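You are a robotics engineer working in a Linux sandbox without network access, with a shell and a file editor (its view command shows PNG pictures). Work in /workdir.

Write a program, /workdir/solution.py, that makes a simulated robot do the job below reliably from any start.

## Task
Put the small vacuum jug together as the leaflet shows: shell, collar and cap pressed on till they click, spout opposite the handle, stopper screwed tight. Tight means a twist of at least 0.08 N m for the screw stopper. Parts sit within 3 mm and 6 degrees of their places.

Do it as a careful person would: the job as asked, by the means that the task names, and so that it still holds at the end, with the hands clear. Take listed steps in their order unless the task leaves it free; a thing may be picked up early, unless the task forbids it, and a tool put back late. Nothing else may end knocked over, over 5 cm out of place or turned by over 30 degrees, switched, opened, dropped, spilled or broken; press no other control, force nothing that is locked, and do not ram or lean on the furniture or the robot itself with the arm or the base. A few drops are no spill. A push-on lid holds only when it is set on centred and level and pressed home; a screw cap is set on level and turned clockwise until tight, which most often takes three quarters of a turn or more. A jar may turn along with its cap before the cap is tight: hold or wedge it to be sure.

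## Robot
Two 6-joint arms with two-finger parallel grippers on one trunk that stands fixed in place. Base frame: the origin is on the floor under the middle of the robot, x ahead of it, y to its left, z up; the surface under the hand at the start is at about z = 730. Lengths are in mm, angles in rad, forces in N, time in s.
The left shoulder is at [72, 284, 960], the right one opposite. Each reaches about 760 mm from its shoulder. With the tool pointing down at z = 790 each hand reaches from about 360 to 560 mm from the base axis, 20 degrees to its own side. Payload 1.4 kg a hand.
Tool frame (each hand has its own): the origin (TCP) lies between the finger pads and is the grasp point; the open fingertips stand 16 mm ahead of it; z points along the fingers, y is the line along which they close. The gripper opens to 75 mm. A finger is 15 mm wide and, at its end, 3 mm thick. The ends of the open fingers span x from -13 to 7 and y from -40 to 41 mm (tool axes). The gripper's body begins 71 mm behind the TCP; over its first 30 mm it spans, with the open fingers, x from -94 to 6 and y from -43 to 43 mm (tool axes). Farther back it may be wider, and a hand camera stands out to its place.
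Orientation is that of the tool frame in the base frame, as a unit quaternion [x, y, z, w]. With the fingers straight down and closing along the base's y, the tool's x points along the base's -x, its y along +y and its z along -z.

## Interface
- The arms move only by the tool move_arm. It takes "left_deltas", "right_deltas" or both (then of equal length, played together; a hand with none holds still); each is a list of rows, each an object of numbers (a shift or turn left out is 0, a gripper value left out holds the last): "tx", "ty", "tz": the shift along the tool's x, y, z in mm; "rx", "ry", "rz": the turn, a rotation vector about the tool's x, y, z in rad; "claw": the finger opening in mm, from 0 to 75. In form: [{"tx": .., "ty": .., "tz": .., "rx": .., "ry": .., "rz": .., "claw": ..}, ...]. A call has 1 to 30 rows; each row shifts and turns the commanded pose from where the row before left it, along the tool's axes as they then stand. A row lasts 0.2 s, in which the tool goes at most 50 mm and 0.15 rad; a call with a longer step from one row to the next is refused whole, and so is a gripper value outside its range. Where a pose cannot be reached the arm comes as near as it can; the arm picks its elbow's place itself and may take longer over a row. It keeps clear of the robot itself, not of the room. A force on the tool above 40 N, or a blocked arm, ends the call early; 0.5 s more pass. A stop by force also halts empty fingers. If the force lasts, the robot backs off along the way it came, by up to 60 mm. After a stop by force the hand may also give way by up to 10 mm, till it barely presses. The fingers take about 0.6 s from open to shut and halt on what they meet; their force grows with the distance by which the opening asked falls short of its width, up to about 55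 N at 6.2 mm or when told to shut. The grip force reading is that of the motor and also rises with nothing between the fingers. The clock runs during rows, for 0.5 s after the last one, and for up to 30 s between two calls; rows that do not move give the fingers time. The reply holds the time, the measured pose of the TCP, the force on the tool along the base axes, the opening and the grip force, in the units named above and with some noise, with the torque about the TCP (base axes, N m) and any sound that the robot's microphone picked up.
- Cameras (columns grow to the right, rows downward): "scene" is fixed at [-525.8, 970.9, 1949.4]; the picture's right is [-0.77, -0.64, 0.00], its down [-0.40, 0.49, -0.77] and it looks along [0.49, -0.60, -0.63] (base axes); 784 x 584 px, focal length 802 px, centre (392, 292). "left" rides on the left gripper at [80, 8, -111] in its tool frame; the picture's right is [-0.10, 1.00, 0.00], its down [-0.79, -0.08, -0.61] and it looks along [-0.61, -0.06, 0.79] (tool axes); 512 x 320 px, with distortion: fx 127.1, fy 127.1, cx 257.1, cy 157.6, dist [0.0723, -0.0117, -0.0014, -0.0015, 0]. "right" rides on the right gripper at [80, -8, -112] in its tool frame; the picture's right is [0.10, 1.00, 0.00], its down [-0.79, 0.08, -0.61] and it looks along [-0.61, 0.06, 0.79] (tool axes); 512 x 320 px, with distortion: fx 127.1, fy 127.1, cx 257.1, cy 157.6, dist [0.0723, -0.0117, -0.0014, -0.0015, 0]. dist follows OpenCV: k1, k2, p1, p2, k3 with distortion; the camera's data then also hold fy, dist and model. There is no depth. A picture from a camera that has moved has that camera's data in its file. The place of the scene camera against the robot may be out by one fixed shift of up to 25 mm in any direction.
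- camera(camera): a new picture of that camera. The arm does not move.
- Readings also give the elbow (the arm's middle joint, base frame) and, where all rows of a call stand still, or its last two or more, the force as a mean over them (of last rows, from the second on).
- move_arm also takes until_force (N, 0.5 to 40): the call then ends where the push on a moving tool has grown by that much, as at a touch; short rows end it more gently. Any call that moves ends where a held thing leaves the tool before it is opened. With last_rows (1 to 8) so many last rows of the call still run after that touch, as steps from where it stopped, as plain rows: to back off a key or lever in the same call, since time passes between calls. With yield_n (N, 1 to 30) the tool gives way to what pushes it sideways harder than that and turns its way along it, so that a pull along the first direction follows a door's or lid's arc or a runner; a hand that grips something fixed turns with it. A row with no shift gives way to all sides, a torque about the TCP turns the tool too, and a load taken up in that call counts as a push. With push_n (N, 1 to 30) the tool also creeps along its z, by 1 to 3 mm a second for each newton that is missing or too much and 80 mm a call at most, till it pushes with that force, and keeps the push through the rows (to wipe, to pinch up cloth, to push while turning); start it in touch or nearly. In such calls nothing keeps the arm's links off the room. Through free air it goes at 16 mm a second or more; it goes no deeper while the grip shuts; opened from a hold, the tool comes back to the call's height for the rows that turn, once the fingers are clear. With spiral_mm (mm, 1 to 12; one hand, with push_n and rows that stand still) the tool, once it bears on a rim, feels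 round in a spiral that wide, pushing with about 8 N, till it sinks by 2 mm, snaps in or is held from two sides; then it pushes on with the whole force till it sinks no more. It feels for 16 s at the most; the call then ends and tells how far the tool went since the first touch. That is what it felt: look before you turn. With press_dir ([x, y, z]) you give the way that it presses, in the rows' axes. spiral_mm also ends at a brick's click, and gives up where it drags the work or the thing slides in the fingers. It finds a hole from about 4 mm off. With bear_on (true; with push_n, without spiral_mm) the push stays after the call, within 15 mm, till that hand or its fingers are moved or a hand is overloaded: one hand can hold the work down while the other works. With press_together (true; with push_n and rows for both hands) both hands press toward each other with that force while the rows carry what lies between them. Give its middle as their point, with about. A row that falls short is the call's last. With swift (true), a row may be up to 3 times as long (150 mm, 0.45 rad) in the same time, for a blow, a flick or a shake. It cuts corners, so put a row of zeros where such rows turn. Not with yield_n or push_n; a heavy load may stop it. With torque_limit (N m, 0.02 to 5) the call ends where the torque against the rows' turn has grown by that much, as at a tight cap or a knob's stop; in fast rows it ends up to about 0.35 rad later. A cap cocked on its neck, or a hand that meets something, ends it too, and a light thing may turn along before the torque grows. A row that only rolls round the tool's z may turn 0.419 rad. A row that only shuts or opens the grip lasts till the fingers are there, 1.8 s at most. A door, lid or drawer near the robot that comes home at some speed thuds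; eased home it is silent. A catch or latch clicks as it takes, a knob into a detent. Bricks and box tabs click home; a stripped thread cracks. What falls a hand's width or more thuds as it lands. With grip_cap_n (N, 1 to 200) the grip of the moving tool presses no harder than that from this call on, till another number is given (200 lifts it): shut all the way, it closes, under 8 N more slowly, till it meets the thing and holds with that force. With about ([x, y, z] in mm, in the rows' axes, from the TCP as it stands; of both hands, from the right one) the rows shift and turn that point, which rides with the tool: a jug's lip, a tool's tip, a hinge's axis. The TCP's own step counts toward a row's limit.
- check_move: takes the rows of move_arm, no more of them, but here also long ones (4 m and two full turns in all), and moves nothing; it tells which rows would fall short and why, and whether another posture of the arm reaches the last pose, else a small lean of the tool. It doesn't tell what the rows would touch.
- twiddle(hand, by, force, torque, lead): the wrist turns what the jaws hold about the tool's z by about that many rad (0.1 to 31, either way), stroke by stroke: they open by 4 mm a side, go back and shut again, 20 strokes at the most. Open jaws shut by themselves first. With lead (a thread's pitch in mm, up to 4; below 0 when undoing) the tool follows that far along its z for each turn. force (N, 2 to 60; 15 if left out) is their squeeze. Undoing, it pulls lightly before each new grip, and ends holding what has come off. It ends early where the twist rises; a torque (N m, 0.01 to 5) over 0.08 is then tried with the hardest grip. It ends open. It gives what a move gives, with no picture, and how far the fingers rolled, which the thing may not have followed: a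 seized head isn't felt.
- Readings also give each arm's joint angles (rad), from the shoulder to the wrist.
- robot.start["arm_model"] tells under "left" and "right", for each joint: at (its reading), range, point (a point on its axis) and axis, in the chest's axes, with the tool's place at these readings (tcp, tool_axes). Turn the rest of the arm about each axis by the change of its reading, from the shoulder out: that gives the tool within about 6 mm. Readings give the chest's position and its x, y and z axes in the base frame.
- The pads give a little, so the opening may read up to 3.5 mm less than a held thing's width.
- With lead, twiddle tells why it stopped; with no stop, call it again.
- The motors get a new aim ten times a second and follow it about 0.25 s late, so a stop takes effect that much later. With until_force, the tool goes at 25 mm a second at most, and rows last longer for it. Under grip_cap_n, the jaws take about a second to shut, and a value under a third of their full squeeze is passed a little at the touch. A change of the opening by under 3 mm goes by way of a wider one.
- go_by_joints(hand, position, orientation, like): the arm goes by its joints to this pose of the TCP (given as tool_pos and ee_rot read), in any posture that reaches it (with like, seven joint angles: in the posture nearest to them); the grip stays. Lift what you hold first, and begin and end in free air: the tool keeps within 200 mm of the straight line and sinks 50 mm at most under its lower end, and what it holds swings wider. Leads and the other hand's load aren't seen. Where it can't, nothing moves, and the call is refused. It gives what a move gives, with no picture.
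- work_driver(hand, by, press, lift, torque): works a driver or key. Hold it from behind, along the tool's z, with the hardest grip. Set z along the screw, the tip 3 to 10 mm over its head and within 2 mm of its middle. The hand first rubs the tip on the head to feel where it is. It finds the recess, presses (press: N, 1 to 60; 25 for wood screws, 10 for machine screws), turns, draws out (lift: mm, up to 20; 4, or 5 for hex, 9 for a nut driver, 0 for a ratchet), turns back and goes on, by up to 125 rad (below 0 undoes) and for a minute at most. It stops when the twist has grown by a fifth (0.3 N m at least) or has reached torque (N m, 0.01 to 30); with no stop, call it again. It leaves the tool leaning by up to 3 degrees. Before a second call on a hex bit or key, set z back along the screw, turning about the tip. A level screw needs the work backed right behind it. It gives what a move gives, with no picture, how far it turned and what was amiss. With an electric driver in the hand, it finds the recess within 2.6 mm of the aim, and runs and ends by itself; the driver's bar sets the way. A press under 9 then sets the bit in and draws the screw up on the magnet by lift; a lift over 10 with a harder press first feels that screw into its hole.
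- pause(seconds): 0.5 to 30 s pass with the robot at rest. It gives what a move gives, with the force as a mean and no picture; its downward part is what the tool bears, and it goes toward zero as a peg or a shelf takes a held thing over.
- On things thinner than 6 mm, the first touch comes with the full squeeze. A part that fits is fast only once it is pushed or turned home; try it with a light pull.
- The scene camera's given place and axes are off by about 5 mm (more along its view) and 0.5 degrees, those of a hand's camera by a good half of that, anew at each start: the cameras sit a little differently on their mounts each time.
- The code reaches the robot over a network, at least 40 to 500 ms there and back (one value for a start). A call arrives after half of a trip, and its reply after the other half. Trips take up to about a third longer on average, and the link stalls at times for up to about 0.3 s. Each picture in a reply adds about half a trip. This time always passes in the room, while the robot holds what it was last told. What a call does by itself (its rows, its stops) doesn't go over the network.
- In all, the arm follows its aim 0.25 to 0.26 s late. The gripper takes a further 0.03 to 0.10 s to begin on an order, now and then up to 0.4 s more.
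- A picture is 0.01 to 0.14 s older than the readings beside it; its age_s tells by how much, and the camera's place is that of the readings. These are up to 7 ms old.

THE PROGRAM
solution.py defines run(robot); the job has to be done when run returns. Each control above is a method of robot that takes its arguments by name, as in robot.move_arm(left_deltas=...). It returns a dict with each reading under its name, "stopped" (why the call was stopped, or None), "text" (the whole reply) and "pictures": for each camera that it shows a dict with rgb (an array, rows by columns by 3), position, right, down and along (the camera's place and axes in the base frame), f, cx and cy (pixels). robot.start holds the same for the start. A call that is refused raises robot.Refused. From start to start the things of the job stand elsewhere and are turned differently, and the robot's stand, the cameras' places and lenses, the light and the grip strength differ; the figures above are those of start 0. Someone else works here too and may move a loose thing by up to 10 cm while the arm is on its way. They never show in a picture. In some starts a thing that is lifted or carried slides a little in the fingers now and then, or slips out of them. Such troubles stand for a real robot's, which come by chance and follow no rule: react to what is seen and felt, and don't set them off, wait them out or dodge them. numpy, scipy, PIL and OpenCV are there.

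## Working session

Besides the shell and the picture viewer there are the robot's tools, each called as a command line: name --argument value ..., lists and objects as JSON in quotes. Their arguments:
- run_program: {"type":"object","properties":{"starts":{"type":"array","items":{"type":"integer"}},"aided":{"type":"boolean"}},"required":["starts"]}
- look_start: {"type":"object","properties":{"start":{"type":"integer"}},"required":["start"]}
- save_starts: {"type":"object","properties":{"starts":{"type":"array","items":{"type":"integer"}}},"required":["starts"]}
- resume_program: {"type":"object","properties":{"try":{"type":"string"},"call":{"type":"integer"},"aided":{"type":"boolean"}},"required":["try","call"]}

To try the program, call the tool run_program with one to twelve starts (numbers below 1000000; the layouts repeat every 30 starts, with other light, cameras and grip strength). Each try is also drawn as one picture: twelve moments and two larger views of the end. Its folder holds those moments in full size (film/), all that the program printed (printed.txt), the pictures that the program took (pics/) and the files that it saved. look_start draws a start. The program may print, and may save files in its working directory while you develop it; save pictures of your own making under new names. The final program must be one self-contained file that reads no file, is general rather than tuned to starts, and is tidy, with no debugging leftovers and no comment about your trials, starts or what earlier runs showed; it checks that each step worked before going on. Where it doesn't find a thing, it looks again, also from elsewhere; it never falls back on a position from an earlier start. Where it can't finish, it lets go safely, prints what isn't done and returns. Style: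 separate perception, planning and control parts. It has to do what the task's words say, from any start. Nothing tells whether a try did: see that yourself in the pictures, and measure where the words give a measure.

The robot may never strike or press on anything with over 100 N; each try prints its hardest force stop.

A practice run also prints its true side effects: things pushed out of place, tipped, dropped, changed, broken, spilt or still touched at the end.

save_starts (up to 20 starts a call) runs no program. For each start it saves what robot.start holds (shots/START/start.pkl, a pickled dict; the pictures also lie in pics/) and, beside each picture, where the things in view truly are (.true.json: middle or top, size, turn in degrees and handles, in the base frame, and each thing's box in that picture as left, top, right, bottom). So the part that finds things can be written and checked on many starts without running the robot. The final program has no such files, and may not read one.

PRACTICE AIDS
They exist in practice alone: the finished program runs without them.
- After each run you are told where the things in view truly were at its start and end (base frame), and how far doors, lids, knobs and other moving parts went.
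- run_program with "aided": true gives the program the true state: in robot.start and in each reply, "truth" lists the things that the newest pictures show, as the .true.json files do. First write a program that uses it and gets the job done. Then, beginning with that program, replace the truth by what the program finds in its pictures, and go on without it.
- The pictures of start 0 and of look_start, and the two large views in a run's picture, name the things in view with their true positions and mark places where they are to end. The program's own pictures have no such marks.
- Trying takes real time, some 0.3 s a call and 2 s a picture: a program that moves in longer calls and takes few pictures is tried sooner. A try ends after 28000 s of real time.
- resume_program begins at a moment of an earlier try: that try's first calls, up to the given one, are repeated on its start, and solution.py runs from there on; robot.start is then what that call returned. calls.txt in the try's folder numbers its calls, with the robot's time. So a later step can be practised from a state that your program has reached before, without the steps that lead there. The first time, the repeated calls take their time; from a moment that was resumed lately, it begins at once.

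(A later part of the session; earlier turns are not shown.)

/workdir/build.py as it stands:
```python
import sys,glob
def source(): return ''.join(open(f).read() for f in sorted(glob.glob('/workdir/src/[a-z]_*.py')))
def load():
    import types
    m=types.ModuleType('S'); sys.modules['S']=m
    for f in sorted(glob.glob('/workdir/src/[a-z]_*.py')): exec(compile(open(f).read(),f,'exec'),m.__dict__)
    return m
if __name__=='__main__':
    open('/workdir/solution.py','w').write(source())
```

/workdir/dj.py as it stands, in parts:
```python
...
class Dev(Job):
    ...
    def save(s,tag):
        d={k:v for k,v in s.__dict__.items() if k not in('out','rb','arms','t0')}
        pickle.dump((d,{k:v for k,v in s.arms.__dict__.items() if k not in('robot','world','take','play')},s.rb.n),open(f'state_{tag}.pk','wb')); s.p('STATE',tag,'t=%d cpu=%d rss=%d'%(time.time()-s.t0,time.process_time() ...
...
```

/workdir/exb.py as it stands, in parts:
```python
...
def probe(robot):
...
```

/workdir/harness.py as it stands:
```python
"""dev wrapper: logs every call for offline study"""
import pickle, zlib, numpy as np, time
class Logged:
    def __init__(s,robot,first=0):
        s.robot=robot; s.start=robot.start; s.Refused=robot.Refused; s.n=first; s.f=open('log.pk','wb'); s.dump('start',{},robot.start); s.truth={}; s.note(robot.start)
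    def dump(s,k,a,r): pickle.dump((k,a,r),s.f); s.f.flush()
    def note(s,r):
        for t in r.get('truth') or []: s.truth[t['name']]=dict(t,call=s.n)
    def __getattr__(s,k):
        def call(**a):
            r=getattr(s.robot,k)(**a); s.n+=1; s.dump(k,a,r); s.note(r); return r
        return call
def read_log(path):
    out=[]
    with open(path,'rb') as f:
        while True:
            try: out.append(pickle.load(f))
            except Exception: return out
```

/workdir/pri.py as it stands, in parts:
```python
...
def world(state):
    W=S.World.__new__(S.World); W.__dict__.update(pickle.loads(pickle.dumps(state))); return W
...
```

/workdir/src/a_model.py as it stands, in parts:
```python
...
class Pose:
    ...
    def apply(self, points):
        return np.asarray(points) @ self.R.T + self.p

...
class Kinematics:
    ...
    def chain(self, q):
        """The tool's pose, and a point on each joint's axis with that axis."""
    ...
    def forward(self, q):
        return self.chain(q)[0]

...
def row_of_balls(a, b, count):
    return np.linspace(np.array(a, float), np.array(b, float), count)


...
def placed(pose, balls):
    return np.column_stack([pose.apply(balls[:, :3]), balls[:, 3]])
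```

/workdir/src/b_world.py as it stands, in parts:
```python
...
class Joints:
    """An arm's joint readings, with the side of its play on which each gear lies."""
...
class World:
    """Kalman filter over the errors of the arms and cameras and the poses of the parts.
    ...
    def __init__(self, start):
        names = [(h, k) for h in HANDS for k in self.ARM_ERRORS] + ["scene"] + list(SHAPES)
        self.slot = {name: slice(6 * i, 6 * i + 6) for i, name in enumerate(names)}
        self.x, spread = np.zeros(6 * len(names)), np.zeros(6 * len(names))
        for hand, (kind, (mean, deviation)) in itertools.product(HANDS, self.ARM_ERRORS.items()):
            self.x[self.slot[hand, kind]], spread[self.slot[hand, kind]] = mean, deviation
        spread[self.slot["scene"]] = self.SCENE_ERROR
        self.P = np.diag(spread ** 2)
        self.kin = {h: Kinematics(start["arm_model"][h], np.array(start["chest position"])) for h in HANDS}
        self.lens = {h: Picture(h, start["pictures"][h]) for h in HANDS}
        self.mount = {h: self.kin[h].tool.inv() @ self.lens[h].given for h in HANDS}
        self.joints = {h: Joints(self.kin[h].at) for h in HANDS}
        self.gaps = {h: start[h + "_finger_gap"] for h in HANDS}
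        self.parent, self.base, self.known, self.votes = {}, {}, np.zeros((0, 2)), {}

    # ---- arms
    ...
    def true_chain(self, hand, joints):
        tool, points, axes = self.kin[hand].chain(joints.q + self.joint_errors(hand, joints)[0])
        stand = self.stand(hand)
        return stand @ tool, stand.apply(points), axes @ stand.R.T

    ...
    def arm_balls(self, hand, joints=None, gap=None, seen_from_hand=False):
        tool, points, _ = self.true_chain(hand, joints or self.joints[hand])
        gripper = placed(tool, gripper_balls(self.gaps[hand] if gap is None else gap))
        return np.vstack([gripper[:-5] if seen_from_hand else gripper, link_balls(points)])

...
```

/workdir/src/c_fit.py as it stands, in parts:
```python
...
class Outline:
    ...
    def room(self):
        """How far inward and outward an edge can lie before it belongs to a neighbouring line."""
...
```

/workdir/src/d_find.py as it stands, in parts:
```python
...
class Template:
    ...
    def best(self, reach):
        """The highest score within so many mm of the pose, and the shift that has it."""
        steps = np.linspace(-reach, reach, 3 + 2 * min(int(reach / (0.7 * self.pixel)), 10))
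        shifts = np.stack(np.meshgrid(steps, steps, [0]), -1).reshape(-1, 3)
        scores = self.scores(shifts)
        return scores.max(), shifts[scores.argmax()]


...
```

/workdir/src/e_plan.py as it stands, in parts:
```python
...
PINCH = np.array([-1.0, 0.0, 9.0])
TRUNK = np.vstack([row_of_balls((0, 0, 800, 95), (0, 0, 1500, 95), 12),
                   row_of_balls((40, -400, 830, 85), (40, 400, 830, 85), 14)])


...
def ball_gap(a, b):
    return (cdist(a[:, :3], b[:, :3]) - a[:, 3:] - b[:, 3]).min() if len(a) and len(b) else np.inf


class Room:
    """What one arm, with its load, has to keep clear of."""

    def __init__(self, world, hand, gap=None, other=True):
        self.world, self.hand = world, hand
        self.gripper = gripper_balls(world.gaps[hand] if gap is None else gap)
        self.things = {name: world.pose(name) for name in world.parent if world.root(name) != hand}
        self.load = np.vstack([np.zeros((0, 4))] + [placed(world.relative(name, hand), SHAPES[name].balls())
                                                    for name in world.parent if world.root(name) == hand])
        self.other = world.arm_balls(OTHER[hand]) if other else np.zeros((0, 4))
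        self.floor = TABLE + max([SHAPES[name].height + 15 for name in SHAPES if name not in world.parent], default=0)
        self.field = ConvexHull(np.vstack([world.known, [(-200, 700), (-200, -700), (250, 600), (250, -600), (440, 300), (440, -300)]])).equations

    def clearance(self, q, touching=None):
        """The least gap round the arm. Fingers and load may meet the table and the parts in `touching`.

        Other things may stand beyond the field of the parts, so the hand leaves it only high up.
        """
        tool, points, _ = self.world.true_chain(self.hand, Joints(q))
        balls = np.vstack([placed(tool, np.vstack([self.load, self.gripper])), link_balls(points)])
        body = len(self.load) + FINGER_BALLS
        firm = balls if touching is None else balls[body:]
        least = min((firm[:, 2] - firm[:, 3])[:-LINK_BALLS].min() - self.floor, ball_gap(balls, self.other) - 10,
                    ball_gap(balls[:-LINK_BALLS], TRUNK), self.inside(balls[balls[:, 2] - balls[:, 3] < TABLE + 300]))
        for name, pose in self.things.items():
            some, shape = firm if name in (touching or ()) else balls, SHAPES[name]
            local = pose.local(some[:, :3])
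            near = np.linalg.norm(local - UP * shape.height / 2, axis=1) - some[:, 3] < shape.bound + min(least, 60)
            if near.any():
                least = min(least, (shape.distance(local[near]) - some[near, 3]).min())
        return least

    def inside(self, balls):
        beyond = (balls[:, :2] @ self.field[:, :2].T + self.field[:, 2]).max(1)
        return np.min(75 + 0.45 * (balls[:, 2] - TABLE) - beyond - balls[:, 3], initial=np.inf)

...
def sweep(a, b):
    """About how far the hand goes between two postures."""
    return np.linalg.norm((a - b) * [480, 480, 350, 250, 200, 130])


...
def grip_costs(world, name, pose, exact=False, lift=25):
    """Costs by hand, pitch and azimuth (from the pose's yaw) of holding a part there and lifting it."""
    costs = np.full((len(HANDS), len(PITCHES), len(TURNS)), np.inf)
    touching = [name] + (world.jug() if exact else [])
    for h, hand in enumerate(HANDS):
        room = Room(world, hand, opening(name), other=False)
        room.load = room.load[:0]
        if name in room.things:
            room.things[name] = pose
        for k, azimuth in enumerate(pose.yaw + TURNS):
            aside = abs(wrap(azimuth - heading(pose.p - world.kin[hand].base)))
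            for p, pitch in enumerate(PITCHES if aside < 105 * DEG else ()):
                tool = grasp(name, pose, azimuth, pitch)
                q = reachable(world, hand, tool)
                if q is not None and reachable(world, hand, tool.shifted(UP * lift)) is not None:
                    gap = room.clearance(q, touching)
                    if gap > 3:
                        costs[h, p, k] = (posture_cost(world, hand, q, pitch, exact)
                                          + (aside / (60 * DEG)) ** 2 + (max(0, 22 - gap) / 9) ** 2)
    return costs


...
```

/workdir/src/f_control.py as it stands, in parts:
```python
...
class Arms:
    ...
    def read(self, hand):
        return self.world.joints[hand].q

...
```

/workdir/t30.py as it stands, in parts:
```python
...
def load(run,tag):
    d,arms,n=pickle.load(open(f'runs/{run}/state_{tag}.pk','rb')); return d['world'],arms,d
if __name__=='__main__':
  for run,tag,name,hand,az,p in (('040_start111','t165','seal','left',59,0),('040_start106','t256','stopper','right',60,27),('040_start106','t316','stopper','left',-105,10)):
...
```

```bash
cd /workdir && cat > t32.py <<'E'
from dv import *
from S import *
import re,collections
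def data():
    D=[]
    for s in (0,1):
        start,out=pickle.load(open(f'runs/041_start{s}/probe.pk','rb')); W=World(start); c=collections.Counter()
        for hand,qs,t in out:
            m=re.search(r'\(row (\d+): ([^;]*); short by ([\d.]+)',t)
            c[m.group(2) if m else t[:30]]+=1
            if not m: D.append((W,hand,qs[-1],0)); continue
            k=int(m.group(1))-6
            if 'body' not in m.group(2) or k<1: continue
            f=1-min(float(m.group(3)),10)/10
            D.append((W,hand,qs[k-1]+(qs[k]-qs[k-1])*f,1))
        print(c)
    return D
if __name__=='__main__':
    D=data(); print(len(D),sum(d[3] for d in D))
    im=np.full((900,1500,3),255,'u1')
    for W,hand,q,b in D:
        t=W.kin[hand].forward(q); c=t.apply([86,0,-118]); s=np.sign(W.kin[hand].base[1])
        col=(0,0,255) if b else (0,170,0)
        cv2.circle(im,(int(50+2*c[0]+100),int(2*(1200-c[2]))),2,col,-1)
        if b:
            v=int(np.clip((c[2]-800)/300,0,1)*255); cv2.circle(im,(int(850+2*c[0]),int(700-1.2*s*c[1])),3,tuple(map(int,cv2.applyColorMap(np.uint8([[v]]),cv2.COLORMAP_JET)[0,0])),-1)
    for x in range(-50,300,50): cv2.putText(im,str(x),(150+2*x,890),0,.4,0); cv2.putText(im,str(x),(850+2*x,890),0,.4,0)
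    for z in range(750,1200,50): cv2.putText(im,str(z),(0,2*(1200-z)),0,.4,0)
    for y in range(-150,600,50): cv2.putText(im,str(y),(720,int(700-1.2*y)),0,.4,0)
    cv2.imwrite('v/a.png',im)
E
rm -f v/a.png; OMP_NUM_THREADS=1 python t32.py
```

```text
Counter({"the arm would meet the robot's body": 402, 'every row is in reach': 251})
Counter({"the arm would meet the robot's body": 726, 'every row is in reach': 389})
1743 1103
```

View /workdir/v/a.png

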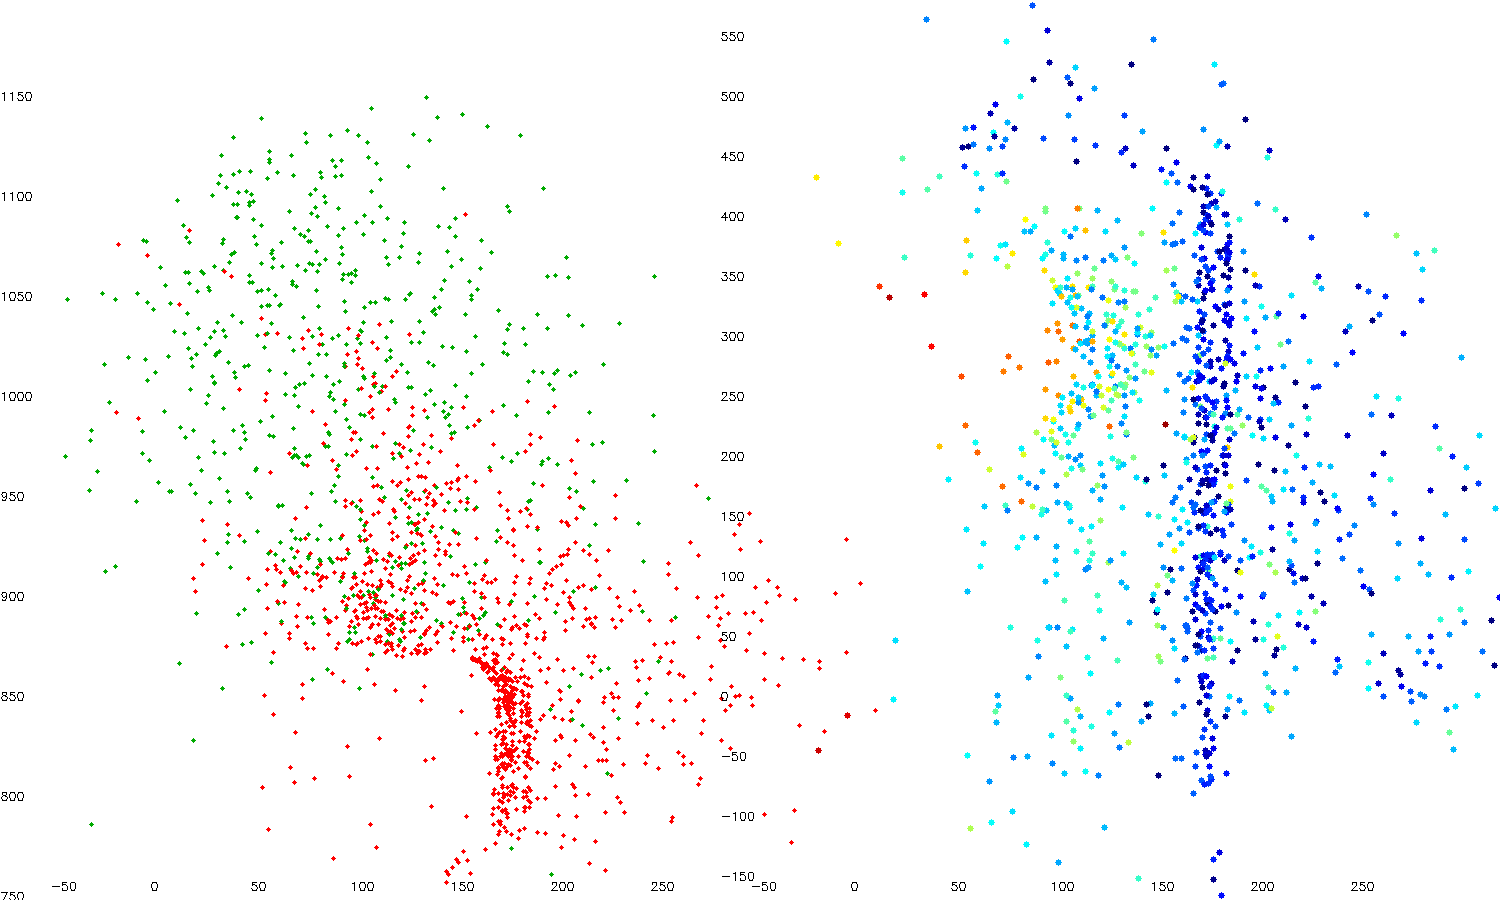

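```bash
cd /workdir && cat > t33.py <<'E'
from t32 import *
from scipy.optimize import least_squares
D=data(); rows=[]
for W,hand,q,b in D:
    kin=W.kin[hand]; t,pts,ax=kin.chain(q); s=np.sign(kin.base[1]); 
    rows.append((t,pts,ax,s,b,q))
print('base',W.kin['left'].base,W.kin['left'].chain(np.zeros(6))[1], D[0][0].kin['left'].base)
B=np.array([r[4] for r in rows]).astype(bool); side=np.array([r[3] for r in rows]); Q=np.array([r[5] for r in rows])
R=np.array([r[0].R for r in rows]); P=np.array([r[0].p for r in rows]); PT=np.array([r[1] for r in rows])
def box(p,x1,y1,z0,z1):
    d=np.stack([p[...,0]-x1,np.abs(p[...,1])-y1,np.maximum(z0-p[...,2],p[...,2]-z1)],-1); return np.linalg.norm(np.maximum(d,0),axis=-1)+np.minimum(d.max(-1),0)
def tool(v): return P+R@np.array(v,float)
cam=tool([86,0,-118]); d=box(cam,135,410,790,835)
bad=B&(d>55)
print(bad.sum())
# what is common to the rest
for i in np.flatnonzero(bad)[:40]: print(side[i],Q[i]/DEG,P[i].round(),cam[i].round(),PT[i,3].round(),PT[i,4].round())
E
OMP_NUM_THREADS=1 python t33.py | cut -c1-200
```

```text
Counter({"the arm would meet the robot's body": 402, 'every row is in reach': 251})
Counter({"the arm would meet the robot's body": 726, 'every row is in reach': 389})
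base [ 59.9 300.  919.1] [[  59.9   300.    919.1 ]
 [  79.93  299.97  960.  ]
 [  79.94  299.97 1223.98]
 [  19.98  299.92 1468.96]
 [ -19.51  299.94 1542.94]
 [  19.99  264.6  1543.  ]] [ 59.9 299.8 919.2]
696
-1.0 [ 60.33  30.52 125.32   0.71  77.64 -26.25] [228.  28. 752.] [ 226. -101.  820.] [213. -32. 989.] [245.  25. 936.]
1.0 [ 40.17 -10.28 153.7   25.11  95.74  26.22] [193. 184. 815.] [ 86. 209. 911.] [ 188.  192. 1059.] [228. 158. 994.]
-1.0 [ 69.38  24.6  100.44  35.03  90.92   2.55] [203.  79. 868.] [155. -32. 949.] [ 188.   41. 1109.] [ 210.  100. 1052.]
1.0 [ 86.06  11.15  84.79  73.6  119.3   69.33] [ 129.  -45. 1015.] [  -1.  -13. 1072.] [  82.  -20. 1253.] [  86.  -73. 1188.]
-1.0 [ 54.76  -3.21 147.42   9.76  96.14  12.35] [219. -89. 825.] [ 121. -175.  892.] [ 174. -139. 1060.] [ 213.  -84. 1011.]
1.0 [ 66.67  50.71  82.87  39.64  85.   -36.25] [243. -96. 757.] [267.   3. 862.] [ 235. -107. 1002.] [ 254. -151.  933.]
1.0 [-40.61 -23.2  159.8   13.28  81.98 -13.53] [229. 428. 837.] [107. 371. 894.] [ 157.  383. 1066.] [ 211.  429. 1022.]
-1.0 [ 51.86  22.02 124.12  32.33  84.61 -74.08] [266. -81. 791.] [ 323. -159.  900.] [ 248.  -60. 1035.] [274. -27. 962.]
-1.0 [-23.47 -47.62 157.98  29.25 116.83  27.95] [ 217. -430.  907.] [ 148. -303.  924.] [ 129. -330. 1109.] [ 201. -361. 1078.]
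1.0 [-18.01   2.93 158.84   9.98 106.46  62.87] [230. 365. 765.] [214. 248. 850.] [ 219.  351. 1010.] [266. 367. 942.]
-1.0 [ 13.22  -7.32 152.55  31.7   88.45 -26.87] [ 208. -281.  812.] [ 137. -341.  925.] [ 231. -260. 1055.] [ 273. -250.  983.]
-1.0 [ 51.51   3.18 133.17  40.46  88.21 -29.32] [ 211. -136.  845.] [ 196. -229.  957.] [ 214. -107. 1088.] [ 241.  -73. 1016.]
1.0 [  0.42  -6.48 148.77  40.85  92.86 -42.33] [202. 337. 829.] [146. 389. 953.] [ 247.  298. 1065.] [283. 298. 989.]
-1.0 [ 49.61   5.11 131.77  40.55  90.63  13.69] [ 198. -125.  843.] [ 124. -178.  957.] [ 225. -106. 1085.] [ 253.  -74. 1013.]
1.0 [ 57.81  27.65 136.08 -20.13  68.88 -26.05] [225. -42. 762.] [228. 101. 794.] [203.  72. 976.] [243.   8. 939.]
-1.0 [-53.25  -0.99 145.26  28.6   80.7  -52.24] [ 180. -473.  815.] [  72. -473.  913.] [ 184. -466. 1060.] [ 213. -505.  992.]
1.0 [ -1.91  -5.9  156.7   23.89  77.63 -66.54] [230. 309. 793.] [183. 410. 887.] [ 225.  305. 1038.] [271. 307. 968.]
1.0 [ -8.53  -5.95 157.5   22.02  83.2  -46.4 ] [216. 335. 791.] [134. 400. 894.] [ 220.  324. 1036.] [267. 331. 967.]
1.0 [ 18.88 -47.08 137.16  77.81 108.83  56.41] [160. 286. 957.] [  64.  207. 1033.] [ 128.  277. 1200.] [ 179.  259. 1135.]
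-1.0 [ 51.88   8.05 136.37  21.33  76.72 -42.12] [223. -77. 814.] [ 235. -197.  897.] [ 213. -105. 1057.] [248. -60. 995.]
-1.0 [-30.07 -42.93 142.39  42.6   83.81  -7.87] [ 243. -393.  956.] [ 111. -344.  995.] [ 139. -346. 1172.] [ 206. -385. 1138.]
1.0 [  8.16 -26.94 135.18  63.49  90.88   5.99] [201. 277. 932.] [  99.  281. 1036.] [ 210.  278. 1176.] [ 259.  271. 1108.]
1.0 [ 61.7  -23.35 140.37  69.    92.26 -20.52] [124. 227. 911.] [ 115.  298. 1038.] [ 136.  158. 1145.] [ 151.  130. 1067.]
1.0 [-17.1  -48.47 137.48  52.97  91.76   2.25] [231. 356. 983.] [  99.  308. 1023.] [ 123.  319. 1199.] [ 197.  342. 1165.]
-1.0 [ 30.89  -3.78 160.    -2.53  62.25 -43.28] [ 233. -138.  798.] [ 210. -276.  840.] [ 194. -220. 1024.] [ 253. -185.  975.]
1.0 [ 55.67  13.31 129.54  25.89  79.49 -42.49] [224.  58. 813.] [242. 171. 904.] [ 216.   71. 1058.] [246.  27. 993.]
1.0 [-12.7  -14.62 140.67  46.45  88.96  -7.85] [230. 341. 876.] [129. 333. 982.] [ 242.  341. 1120.] [ 290.  352. 1052.]
1.0 [ 62.71  33.35 112.19  26.61  86.31 -25.03] [226.  -5. 768.] [222.  98. 872.] [ 222.  -14. 1013.] [244. -58. 945.]
-1.0 [ 19.89   4.74 149.72  26.94  54.89 -92.43] [ 225. -177.  793.] [ 277. -305.  840.] [ 249. -232. 1028.] [ 285. -219.  953.]
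-1.0 [-38.12 -50.26 149.64  45.44  70.24 -25.63] [ 219. -377.  932.] [  79. -361.  967.] [ 114. -342. 1148.] [ 173. -389. 1110.]
1.0 [ 65.08  29.3  124.04 -15.23  86.34  -4.08] [ 239. -103.  790.] [191.  32. 820.] [192.  16. 998.] [225. -55. 970.]
-1.0 [ 36.38 -49.96 141.9   73.96 114.98  59.26] [ 163. -269.  943.] [  45. -211. 1005.] [ 112. -262. 1182.] [ 157. -228. 1119.]
1.0 [ 30.22  -3.2  149.77  33.58 130.77  90.22] [262. 269. 824.] [191. 146. 857.] [ 224.  204. 1052.] [258. 184. 978.]
1.0 [ 56.31   7.17 136.24  21.83  95.74  20.79] [210.  77. 818.] [116. 142. 908.] [ 197.   94. 1061.] [ 229.   47. 1000.]
1.0 [ 69.48  64.01  56.79  62.57  90.91 -15.1 ] [ 228. -109.  765.] [221. -31. 888.] [ 235. -167. 1002.] [ 247. -200.  926.]
-1.0 [ 55.86  34.94 112.73  25.03  70.65 -68.85] [253.  14. 757.] [325. -85. 837.] [ 258.   -8. 1002.] [285.  32. 933.]
-1.0 [ 65.77  49.53  84.88  38.55  83.69 -41.66] [248.  92. 758.] [280.  -7. 860.] [ 240.   99. 1003.] [259. 143. 934.]
1.0 [ 45.22   1.31 150.22  -4.86  60.79 -36.58] [225.  50. 824.] [227. 194. 851.] [ 198.  161. 1037.] [250. 109. 997.]
-1.0 [ 58.72  22.41 112.48  45.51  87.77  79.91] [187.   5. 835.] [112.  35. 957.] [ 235.  -13. 1074.] [255.  21. 999.]
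1.0 [  9.12 -17.53 154.76  36.66 101.54  61.82] [213. 270. 827.] [148. 182. 923.] [ 209.  276. 1073.] [ 255.  268. 1003.]
```

```bash
cd /workdir && cat > t33.py <<'E'
from t32 import *
from scipy.optimize import least_squares
D=data(); rows=[]
for W,hand,q,b in D:
    kin=W.kin[hand]; t,pts,ax=kin.chain(q); s=np.sign(kin.base[1]); 
    rows.append((t,pts,ax,s,b,q))
B=np.array([r[4] for r in rows]).astype(bool); side=np.array([r[3] for r in rows]); Q=np.array([r[5] for r in rows])
R=np.array([r[0].R for r in rows]); P=np.array([r[0].p for r in rows]); PT=np.array([r[1] for r in rows])
def box(p,x1,y1,z0,z1):
    d=np.stack([p[...,0]-x1,np.abs(p[...,1])-y1,np.maximum(z0-p[...,2],p[...,2]-z1)],-1); return np.linalg.norm(np.maximum(d,0),axis=-1)+np.minimum(d.max(-1),0)
def post(p,x,r,z1):
    d=np.stack([np.hypot(p[...,0]-x,np.abs(p[...,1])-300)-r,p[...,2]-z1],-1); return np.linalg.norm(np.maximum(d,0),axis=-1)+np.minimum(d.max(-1),0)
def parts(v):
    sp=v[9:].reshape(-1,4); c=P[:,None]+np.einsum('nij,kj->nki',R,sp[:,:3])
    return np.stack([box(c,135,*v[:3]),post(c,*v[3:6]),np.hypot(c[...,0]-v[6],c[...,1])-v[7]],-1)-sp[:,3:]
def res(v):
    d=parts(v).reshape(len(P),-1).min(1); return np.where(B,d,np.minimum(d,0))
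if __name__=='__main__':
  rng=np.random.default_rng(0); best=None
  for it in range(10):
    sp=np.array([[86,0,-118,35],[-30,0,-110,85],[-20,0,-30,70],[-44,0,-170,60],[0,0,0,50]])+rng.normal(0,12,(5,4))
    v=np.r_[410,790,835,60,45,960,0,60,0,sp.ravel()]
    r=least_squares(res,v,loss='soft_l1',f_scale=3,max_nfev=60)
    print('%.0f'%r.cost,r.x[:8].round(),r.x[9:].round().reshape(-1,4).tolist())
    if best is None or r.cost<best.cost: best=r
  e=res(best.x); print(np.percentile(e[B],[1,5,25,50,75,95,99]),np.percentile(e[~B],[0,1,5]))
  k=parts(best.x).reshape(len(P),-1).argmin(1); print(np.bincount(k[B],minlength=15).reshape(-1,3))
  np.save('body.npy',best.x)
E
OMP_NUM_THREADS=1 python t33.py | cut -c1-260
```

```text
Counter({"the arm would meet the robot's body": 402, 'every row is in reach': 251})
Counter({"the arm would meet the robot's body": 726, 'every row is in reach': 389})
9375 [414. 800. 849.  61.  30. 992. -73.  26.] [[94.0, -1.0, -127.0, 35.0], [-56.0, -1.0, -81.0, 99.0], [-1.0, -49.0, -27.0, 43.0], [-102.0, -100.0, -136.0, 31.0], [-9.0, 44.0, -47.0, 51.0]]
9466 [414. 800. 850.  61.  30. 992.  -4. -21.] [[94.0, -1.0, -127.0, 35.0], [-56.0, -1.0, -81.0, 99.0], [-9.0, 44.0, -48.0, 51.0], [-13.0, -59.0, -175.0, 12.0], [-1.0, -49.0, -27.0, 43.0]]
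9375 [414. 799. 849.  61.  31. 992. -71.  24.] [[94.0, -1.0, -127.0, 35.0], [-56.0, -1.0, -81.0, 99.0], [-9.0, 44.0, -47.0, 51.0], [-55.0, 1.0, -181.0, 57.0], [-1.0, -49.0, -26.0, 43.0]]
9401 [414. 800. 849.  61.  30. 992. -42.  -4.] [[94.0, -1.0, -127.0, 35.0], [-56.0, -1.0, -81.0, 99.0], [-1.0, -49.0, -26.0, 43.0], [-32.0, -7.0, -148.0, 44.0], [-9.0, 44.0, -47.0, 51.0]]
12949 [410. 801. 843.  59.  30. 985. -22. -23.] [[93.0, -1.0, -123.0, 38.0], [-40.0, -0.0, -63.0, 100.0], [-33.0, 1.0, -38.0, 90.0], [-53.0, 5.0, -167.0, 68.0], [2.0, -7.0, -16.0, 33.0]]
11166 [412. 802. 848.  59.  32. 988. -73.  26.] [[93.0, -1.0, -126.0, 36.0], [-4.0, 48.0, -56.0, 46.0], [-42.0, -5.0, -57.0, 96.0], [-110.0, -88.0, -43.0, -1.0], [7.0, 43.0, -1.0, 32.0]]
9379 [415. 800. 850.  62.  30. 992. -59.  13.] [[94.0, -1.0, -127.0, 35.0], [-56.0, -1.0, -81.0, 98.0], [-1.0, -48.0, -27.0, 43.0], [-59.0, -31.0, -154.0, 11.0], [-8.0, 44.0, -48.0, 51.0]]
9375 [414. 800. 850.  61.  30. 992. -73.  26.] [[94.0, -1.0, -127.0, 35.0], [-9.0, 44.0, -48.0, 51.0], [-56.0, -1.0, -80.0, 98.0], [-87.0, 5.0, -102.0, 42.0], [-1.0, -49.0, -27.0, 43.0]]
13295 [410. 802. 847.  58.  31. 987. -33. -12.] [[93.0, -1.0, -125.0, 37.0], [-22.0, 2.0, -77.0, 80.0], [-39.0, 0.0, -56.0, 100.0], [-37.0, 0.0, -162.0, 52.0], [-18.0, 12.0, -23.0, 47.0]]
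11948 [411. 800. 847.  57.  33. 988. -72.  25.] [[94.0, -1.0, -125.0, 36.0], [-43.0, 3.0, -66.0, 99.0], [-26.0, -20.0, -63.0, 44.0], [-26.0, 47.0, -207.0, -17.0], [-4.0, -42.0, -28.0, 49.0]]
[-15.17  -7.24  -2.64   0.     3.35  12.62  18.96] [-10.29  -6.44  -0.96]
[[353 134   2]
 [231  14   0]
 [153  11   0]
 [  0   0   0]
 [198   7   0]]
```

```bash
cd /workdir && cat > t34.py <<'E'
from t33 import *
import t33
M=np.stack([side*0+1,side,side*0+1],1)
def parts(v):
    sp=v[8:].reshape(-1,4); loc=np.tile(sp[None,:,:3],(len(P),1,1)); loc[:,0]*=M
    c=P[:,None]+np.einsum('nij,nkj->nki',R,loc)
    return np.stack([box(c,*v[:4]),post(c,*v[4:7])],-1)-sp[:,3:]
def res(v):
    d=parts(v).reshape(len(P),-1).min(1); return np.r_[np.where(B,d,np.minimum(d,0)),(v[0]-135)]
rng=np.random.default_rng(0)
sp=np.array([[94,0,-127,35],[-56,0,-81,99],[-9,44,-47,51],[-1,-49,-27,43]],float); head=np.array([135,414,800,850,61,30,992,0.]); best=None
for k in range(4):
    best=None
    for it in range(7):
        new=np.array([rng.uniform(-60,70),rng.uniform(-50,50),rng.uniform(-170,0),40.])
        v=np.r_[head,sp.ravel(),new]
        for rr in range(20,120,5):
            v[-1]=rr
            if (parts(v).reshape(len(P),-1).argmin(1)[B]//2==len(sp)).mean()>.06: break
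        r=least_squares(res,v,loss='soft_l1',f_scale=2,max_nfev=40)
        if best is None or r.cost<best.cost: best=r
    head,sp=best.x[:8],best.x[8:].reshape(-1,4); e=res(best.x)[:-1]
    print('%.0f'%best.cost,head.round(),sp.round().tolist(),np.percentile(e[B],[1,5,25,50,75,95,99]),np.percentile(e[~B],[0,1,5]),np.bincount(parts(best.x).reshape(len(P),-1).argmin(1)[B]),flush=True)
E
OMP_NUM_THREADS=1 timeout 500 python t34.py | cut -c1-460
```

```text
Counter({"the arm would meet the robot's body": 402, 'every row is in reach': 251})
Counter({"the arm would meet the robot's body": 726, 'every row is in reach': 389})
5056 [146. 422. 803. 850.  59.  41. 994.  -0.] [[86.0, 9.0, -124.0, 33.0], [-60.0, -0.0, -78.0, 87.0], [-9.0, 43.0, -46.0, 41.0], [-0.0, -55.0, -50.0, 28.0], [-2.0, -35.0, 1.0, 31.0]] [-14.49  -6.66  -1.77   0.07   1.95   8.18  17.34] [-11.05  -4.96  -0.67] [348 141 121   6 235  15 165   4  63   5]
4364 [149. 423. 801. 851.  60.  43. 996.  -0.] [[86.0, 9.0, -123.0, 31.0], [-60.0, -0.0, -78.0, 84.0], [-4.0, 49.0, -52.0, 31.0], [-1.0, -55.0, -50.0, 26.0], [-1.0, -36.0, 3.0, 27.0], [-3.0, 39.0, -2.0, 28.0]] [-14.5   -6.62  -1.57   0.08   1.7    6.45  12.6 ] [-11.04  -4.11  -0.18] [339 143 118   7 204  12 167   4  60   5  43   1]
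4334 [149. 423. 802. 851.  60.  42. 996.  -0.] [[86.0, 9.0, -124.0, 31.0], [-61.0, -0.0, -78.0, 84.0], [-3.0, 50.0, -52.0, 31.0], [-1.0, -55.0, -50.0, 26.0], [-1.0, -36.0, 3.0, 26.0], [-2.0, 39.0, -2.0, 27.0], [-36.0, 27.0, -40.0, 46.0]] [-14.51  -6.56  -1.56   0.07   1.66   6.36  12.5 ] [-10.98  -4.15  -0.19] [340 142 115   7 201  12 167   4  60   5  42   1   7]
4172 [149. 424. 801. 851.  61.  43. 996.  -0.] [[86.0, 9.0, -123.0, 30.0], [-61.0, -1.0, -77.0, 83.0], [-2.0, 50.0, -41.0, 26.0], [-1.0, -54.0, -50.0, 25.0], [-1.0, -36.0, 3.0, 26.0], [1.0, 39.0, 2.0, 23.0], [-37.0, 29.0, -35.0, 42.0], [3.0, 57.0, -59.0, 21.0]] [-14.54  -6.25  -1.44   0.07   1.6    6.3   12.32] [-11.1   -3.98  -0.3 ] [333 143 116   6  80   1 168   4  60   5  29   1   7   0 138  12]
```

```bash
cd /workdir; sed -n '/MOVE foot/,$p' runs/040_start112/out.txt | grep -v STATE | cut -c1-210 | head -78
```

```text
[17] MOVE foot right pitch 45 az 14 [659.7 -193.3 729.9] -> [443.3 210.5 730.0]
[18] take/grip/fingers r [275.1 -47.6 964.4] F [2.8 3.5 1.6] gap 75.1  
[19] grip/go/travel r [657.5 -195.7 790.9] F [-7.1 -1.4 1.8] gap 75.1  
[20]   look right foot 0.00/1.0 coll 0.00/0.1  | true [649.0 -139.0] z730-753 t0 err [10.6 -54.2 -0.6]
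[20] trouble the foot is not where it should be  buff(638,-24 z730-746 y-18 t0)
[21] recover/free_hands/relax l [276.4 481.5 1095.9] F [-0.4 -0.2 -0.1] gap 75.1  
[22] recover/free_hands/fingers l [276.4 481.5 1095.9] F [-0.5 -0.4 -0.2] gap 75.1  
[23] recover/free_hands/relax r [660.2 -194.9 790.7] F [-1.4 0.7 -0.2] gap 75.1  
[24] recover/free_hands/fingers r [660.2 -194.9 790.7] F [-0.6 0.9 -0.1] gap 75.1  
[25]   look right foot 0.00/1.0  | true [648.0 -133.0] z730-753 t0 err [11.6 -60.2 0.4]
[25]   look right foot 0.75/1.0  | true [648.0 -133.0] z730-753 t0 err [4.3 1.0 0.5]
[25]   look right   | true [648.0 -133.0] z730-753 t0 err [4.3 1.1 0.5]
[25] #recovered foo:4 buf:4 lin:2 she:4 sea:2 col:2 inf:4 sto:2 cap:2
[26]   look scene foot 0.86/1.0 buff 0.93/0.7  | true [638.0 -24.0] z730-746 t0 err [3.5 1.2 0.0]
[26] MOVE foot right pitch 45 az 14 [651.7 -132.9 730.0] -> [443.2 210.5 730.0]
[27] take/grip/fingers r [659.7 -195.7 790.4] F [0.1 -0.2 0.4] gap 75.1  
[28] grip/go/travel r [650.0 -130.1 793.1] F [-8.8 -2.0 2.0] gap 75.1  
[29]   look right foot 0.64/1.0  | true [648.0 -133.0] z730-753 t0 err [2.4 -0.5 0.5]
[30] take/grip/line r [648.3 -134.3 761.4] F [0.6 0.4 2.7] gap 75.1  
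[31] grip/settle/sway r [649.0 -134.5 757.5] F [-0.5 0.2 0.5] gap 75.1  
[32]   look right line 0.00/0.2 foot 0.69/0.9  | true [648.0 -133.0] z730-753 t0 err [2.8 -0.5 -0.5]
[33] grip/settle/sway r [648.8 -134.0 753.1] F [-2.3 0.3 0.1] gap 75.1  
[34] grip/settle/sway r [653.6 -132.8 757.5] F [1.0 0.3 -0.6] gap 75.1  
[35] grip/settle/sway r [651.6 -133.3 752.3] F [1.1 1.0 0.0] gap 74.8  
[36] grip/settle/sway r [649.8 -133.1 752.8] F [-1.2 -0.6 -1.1] gap 75.1  
[37] grip/settle/sway r [650.1 -134.0 753.9] F [1.1 -0.4 -0.2] gap 75.1  
[38] take/grip/fingers r [650.0 -134.1 753.7] F [-1.4 -0.1 -0.2] gap 62.3  
[39] step/place_foot/take r [642.7 -136.4 770.5] F [-0.3 0.1 -5.3] gap 62.3  
[40]   look right foot 0.63/0.9  pinch[-3.0 -0.9 23.5] | true [644.0 -135.0] z743-770 t2 err [1.7 -0.1 0.5]
[41] put_down/go/travel r [659.8 -131.0 890.6] F [-0.6 -0.3 1.4] gap 38.9 STOP stopped in row 7 (right hand): the held thing left the tool; the commanded pose is now the measured one 
[42] go/travel/take_over r [661.0 -130.4 890.3] F [4.9 1.3 1.2] gap 14.8  
[42] trouble stopped in row 7 (right hand): the held thing left the tool; the commanded pose is now the measured one  buff(638,-24 z730-746 y-18 t0)
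[43] recover/free_hands/relax l [276.2 481.6 1096.0] F [0.4 -0.1 0.3] gap 75.1  
[44] recover/free_hands/fingers l [276.2 481.6 1096.0] F [0.5 0.5 -0.3] gap 75.1  
[45] recover/free_hands/relax r [660.9 -130.3 890.2] F [-0.7 0.4 -0.5] gap 0.0  
[46] recover/free_hands/fingers r [661.0 -130.1 890.5] F [-0.2 0.0 0.0] gap 74.8  
[47]   look right line 0.00/0.2  
[47]   look right   
[48]   look left   
[49]   look scene   
[49]   look scene foot 0.89/1.0  | true [622.0 -135.0] z730-753 t0 err [1.9 0.5 0.5]
[49]   look right foot 0.62/0.4  | true [622.0 -135.0] z730-753 t0 err [1.6 0.7 0.5]
[49]   look left   | true [622.0 -135.0] z730-753 t0 err [1.6 0.7 0.5]
[49] #found foo:1 buf:2 lin:1 she:3 sea:1 col:1 inf:3 sto:1 cap:1
[49] #recovered foo:1 buf:2 lin:1 she:3 sea:1 col:1 inf:3 sto:1 cap:1
[50]   look scene buff 0.92/0.7 foot 0.88/1.0  | true [638.0 -24.0] z730-746 t0 err [1.8 1.1 0.1]
[50] MOVE foot right pitch 45 az 15 [623.6 -134.5 730.0] -> [441.8 210.3 730.0]
[51] take/grip/fingers r [661.8 -130.3 891.9] F [0.5 -0.5 -0.1] gap 74.8  
[52] grip/go/travel r [619.2 -135.7 789.0] F [5.8 1.1 -3.2] gap 74.8  
[53]   look right foot 0.68/1.0  | true [622.0 -135.0] z730-753 t0 err [0.7 0.6 0.4]
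[54] take/grip/line r [620.9 -134.4 765.2] F [-0.8 0.5 2.2] gap 74.8  
[55] grip/settle/sway r [621.0 -134.4 759.1] F [0.3 -0.1 -0.6] gap 74.8  
[56]   look right foot 0.63/0.9  | true [622.0 -135.0] z730-753 t0 err [1.4 0.8 -0.5]
[57] grip/settle/sway r [623.9 -134.3 756.6] F [1.3 0.5 0.7] gap 74.8  
[58] grip/settle/sway r [624.5 -134.3 754.4] F [2.5 1.0 -0.5] gap 74.8  
[59] take/grip/fingers r [624.3 -134.1 754.3] F [-1.0 -0.5 0.3] gap 63.2  
[60] step/place_foot/take r [628.4 -133.1 775.7] F [-0.6 -0.7 1.3] gap 39.7 STOP stopped in row 5 (right hand): the held thing left the tool; the commanded pose is now the measured one 
[61] place_foot/take/take_over r [628.7 -133.3 776.1] F [0.2 0.6 0.0] gap 15.7  
[61] trouble stopped in row 5 (right hand): the held thing left the tool; the commanded pose is now the measured one  buff(638,-24 z730-746 y-18 t0)
[62] recover/free_hands/relax l [276.6 482.4 1096.2] F [0.0 0.3 0.2] gap 75.1  
[63] recover/free_hands/fingers l [276.6 482.4 1096.2] F [-0.2 -0.1 -0.2] gap 75.1  
[64] recover/free_hands/relax r [628.8 -133.1 776.4] F [1.3 0.8 -0.7] gap 0.0  
[65] insist/recover/free_hands r [629.3 -133.3 820.7] F [-0.4 -0.1 -2.9] gap 0.0  
[66] recover/free_hands/fingers r [629.3 -133.0 821.1] F [1.2 1.7 -2.8] gap 74.8  
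[67]   look right   
[67]   look right foot 0.78/1.0  | true [635.0 -131.0] z730-753 t0 err [3.6 0.7 -0.6]
[67]   look right   | true [635.0 -131.0] z730-753 t0 err [3.6 0.7 -0.6]
[67] #recovered foo:3 buf:2 lin:1 she:3 sea:1 col:1 inf:3 sto:1 cap:2
[68]   look scene foot 0.84/0.8 buff 0.90/0.7  | true [638.0 -24.0] z730-746 t0 err [2.7 0.5 -0.1]
[68] MOVE foot right pitch 45 az 15 [638.3 -130.6 730.0] -> [441.8 210.1 730.0]
[69] take/grip/fingers r [629.3 -132.4 822.3] F [4.6 1.5 -3.3] gap 74.8  
[70] grip/go/travel r [636.2 -131.6 791.5] F [-6.7 -1.5 0.5] gap 74.8  
[71]   look right foot 0.71/1.0  | true [635.0 -131.0] z730-753 t0 err [3.4 0.0 -0.5]
[72] take/grip/line r [636.4 -132.3 763.0] F [0.4 -0.3 3.0] gap 74.8  
[73] grip/settle/sway r [636.9 -132.4 758.0] F [2.0 0.3 0.0] gap 74.8  
[74]   look right foot 0.80/0.9  | true [635.0 -131.0] z730-753 t0 err [3.1 -0.1 -0.5]
[75] grip/settle/sway r [637.5 -130.6 755.3] F [-0.5 1.3 -0.5] gap 74.8  
[76] take/grip/fingers r [638.0 -130.7 756.6] F [-1.8 -0.4 3.6] gap 35.1 STOP stopped in row 1 (right hand): the held thing left the tool; the commanded pose is now the measured one 
```

```bash
cd /workdir && cp -r src src_040 && python - <<'E'
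import re
def sub(f,a,b,n=1):
    s=open(f).read(); assert s.count(a)>=1,(f,a); open(f,'w').write(s.replace(a,b) if n==0 else s.replace(a,b,n))
P='src/e_plan.py'
sub(P,'''TRUNK = np.vstack([row_of_balls((0, 0, 800, 95), (0, 0, 1500, 95), 12),
                   row_of_balls((40, -400, 830, 85), (40, 400, 830, 85), 14)])
''','')
sub(P,'''class Room:
''','''def body_gap(base, balls):
    """The gap from balls to the robot's crossbeam and to the post that bears the shoulder at `base`."""
    x, y, z = (balls[:, :3] - base * [1, 0, 1]).T
    solids = [x - 90, np.abs(y) - 423, np.abs(z + 94) - 25], [np.hypot(x, y - base[1]) - 43, z - 77]
    return min((np.linalg.norm(np.maximum(beyond, 0), axis=0) - balls[:, 3]).min() for beyond in solids)


def bulk_balls(gap):
    """The few large balls by which the robot keeps its hand off its own body."""
    fingers = [(-2, side * (gap / 2 + y), z, 27) for side in (-1, 1) for y, z in ((0, 0), (15, -50))]
    return np.array([(86, 0, -123, 35), (-60, 0, -78, 83)] + fingers)


class Room:
''')
sub(P,'''        self.other = world.arm_balls(OTHER[hand]) if''','''        self.bulk = np.vstack([self.load, bulk_balls(world.gaps[hand] if gap is None else gap)])
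        self.other = world.arm_balls(OTHER[hand]) if''')
sub(P,'''                    ball_gap(balls[:-LINK_BALLS], TRUNK), self.inside(''','''                    body_gap(kin.base, placed(kin.forward(q), self.bulk)) - 2,
                    self.inside(''')
sub(P,'''        tool, points, _ = self.world.true_chain(self.hand, Joints(q))
        balls = np.vstack([placed(tool''','''        kin, (tool, points, _) = self.world.kin[self.hand], self.world.true_chain(self.hand, Joints(q))
        balls = np.vstack([placed(tool''')
sub(P,'''        room.load = room.load[:0]
''','''        room.load, room.bulk = room.load[:0], room.bulk[len(room.load):]
''')
sub(P,'''                                          + (aside / (60 * DEG)) ** 2 + (max(0, 22 - gap) / 9) ** 2)
''','''                                          + (aside / (60 * DEG)) ** 2 + (max(0, 22 - gap) / 9) ** 2
                                          + sum(3 * np.exp(-(sweep(q, failed) / 100) ** 2) for failed in world.failed[hand]))
''')
sub('src/b_world.py','''        self.parent, self.base, self.known, self.votes = {}, {}, np.zeros((0, 2)), {}
''','''        self.parent, self.base, self.votes = {}, {}, {}
        self.known = np.zeros((0, 2))            # places where parts have stood, so where the table surely is
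        self.failed = {h: [] for h in HANDS}     # postures in which a grip has failed
''')
E
cat t12.py; cat t27.py; cat sv.py
```

```text
from dv import *
from S import *
import sys,time
for s in map(int,sys.argv[1:]):
    d,T=load_start(s); W=World(d); t0=time.time()
    for n,(p,y,t) in truth_table(T.values()).items(): W.put_on_table(n,p[:2],y,1)
    m=plan_site(W); out=['%2d foot %s'%(s,W.pose('foot').p[:2].round())]
    f=lambda m:'%s%d'%(m.hand[0],round(m.pitch/DEG))
    if m: out.append('-%s->%s'%(f(m),m.goal.p[:2].round())); W.put_on_table('foot',m.goal.p[:2],m.goal.yaw,1)
    for n in list(PARTS)[1:]:
        for k in range(3):
            try: m,fin=plan_move(W,n)
            except Trouble as e: out.append('FAIL '+n); W.put(n,PARTS[n].on,seat_of(W,n),np.ones(6)); break
            if fin:
                q=W.reading_for(m.hand,grasp(n,m.goal,m.azimuth+m.goal.yaw-W.pose(n).yaw,m.pitch))
                out.append('%s:%s/%d'%(n[:3],f(m),q[2]/DEG)); W.put(n,PARTS[n].on,m.goal,np.ones(6)); break
            out.append('RELAY(%s)'%f(m)); W.put_on_table(n,m.goal.p[:2],m.goal.yaw,1)
    print(*out,'%ds'%(time.time()-t0),flush=True)
"""detector on survey runs / start shots"""
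from sv import *
import time,sys
def report(tag,W,T,when,t):
    both=[n for n in T if n in W.parent]; E=np.array([W.pose(n).p[:2]-T[n][0][:2] for n in both]); m=np.median(E,0)
    print(tag,'%.0fs'%t,'shift',m.round(),'when',''.join(str(when.get(n,'-')) for n in S.PARTS),'err',' '.join('%d'%e for e in np.linalg.norm(E-m,axis=1)),'yaw',' '.join('?' if n in W.votes else '%d'%np.degrees(S.wrap(W.pose(n).yaw-T[n][1])) for n in('shell','collar') if n in both),flush=True)
def go(tag,W,T,pics):
    s=S.Search(W); when={}; t0=time.time()
    for k,p in enumerate(pics):
        before=set(W.parent); s.add(p)
        for n in W.parent: when.setdefault(n,k)
        if before-set(W.parent): print('  dropped',before-set(W.parent))
    report(tag,W,T,when,time.time()-t0)
if __name__=='__main__':
  for a in sys.argv[1:]:
    if int(a)>=30: W,T,pics=survey('039_start'+a); go(a,W,T,(p for i,p in pics() if i))
    else: d,T=load_start(a); W=S.World(d); go(a,W,truth_table(T.values()),(W.stamp(S.Picture(c,d['pictures'][c])) for c in('scene','left','right')))
"""survey data: list of (World at that time, Picture) and truth"""
from dv import *
from harness import read_log
import glob
def survey(run):
    L=read_log(f'/workdir/runs/{run}/log.pk'); W=S.World(L[0][2]); T={}
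    for k,a,r in L: T.update(truth_table(r.get('truth') or []))
    def pics():
        for i,(k,a,r) in enumerate(L):
            if 'left_tool_pos' in r and i:
                for h in S.HANDS: W.note_tool(h,read_pose(r,h)); W.gaps[h]=r[h+'_finger_gap']
            for c,d in (r.get('pictures') or {}).items(): yield i,W.stamp(S.Picture(c,d))
    return W,T,pics
RUNS=sorted(p.split('/')[-1] for p in glob.glob('/workdir/runs/039_*'))
```

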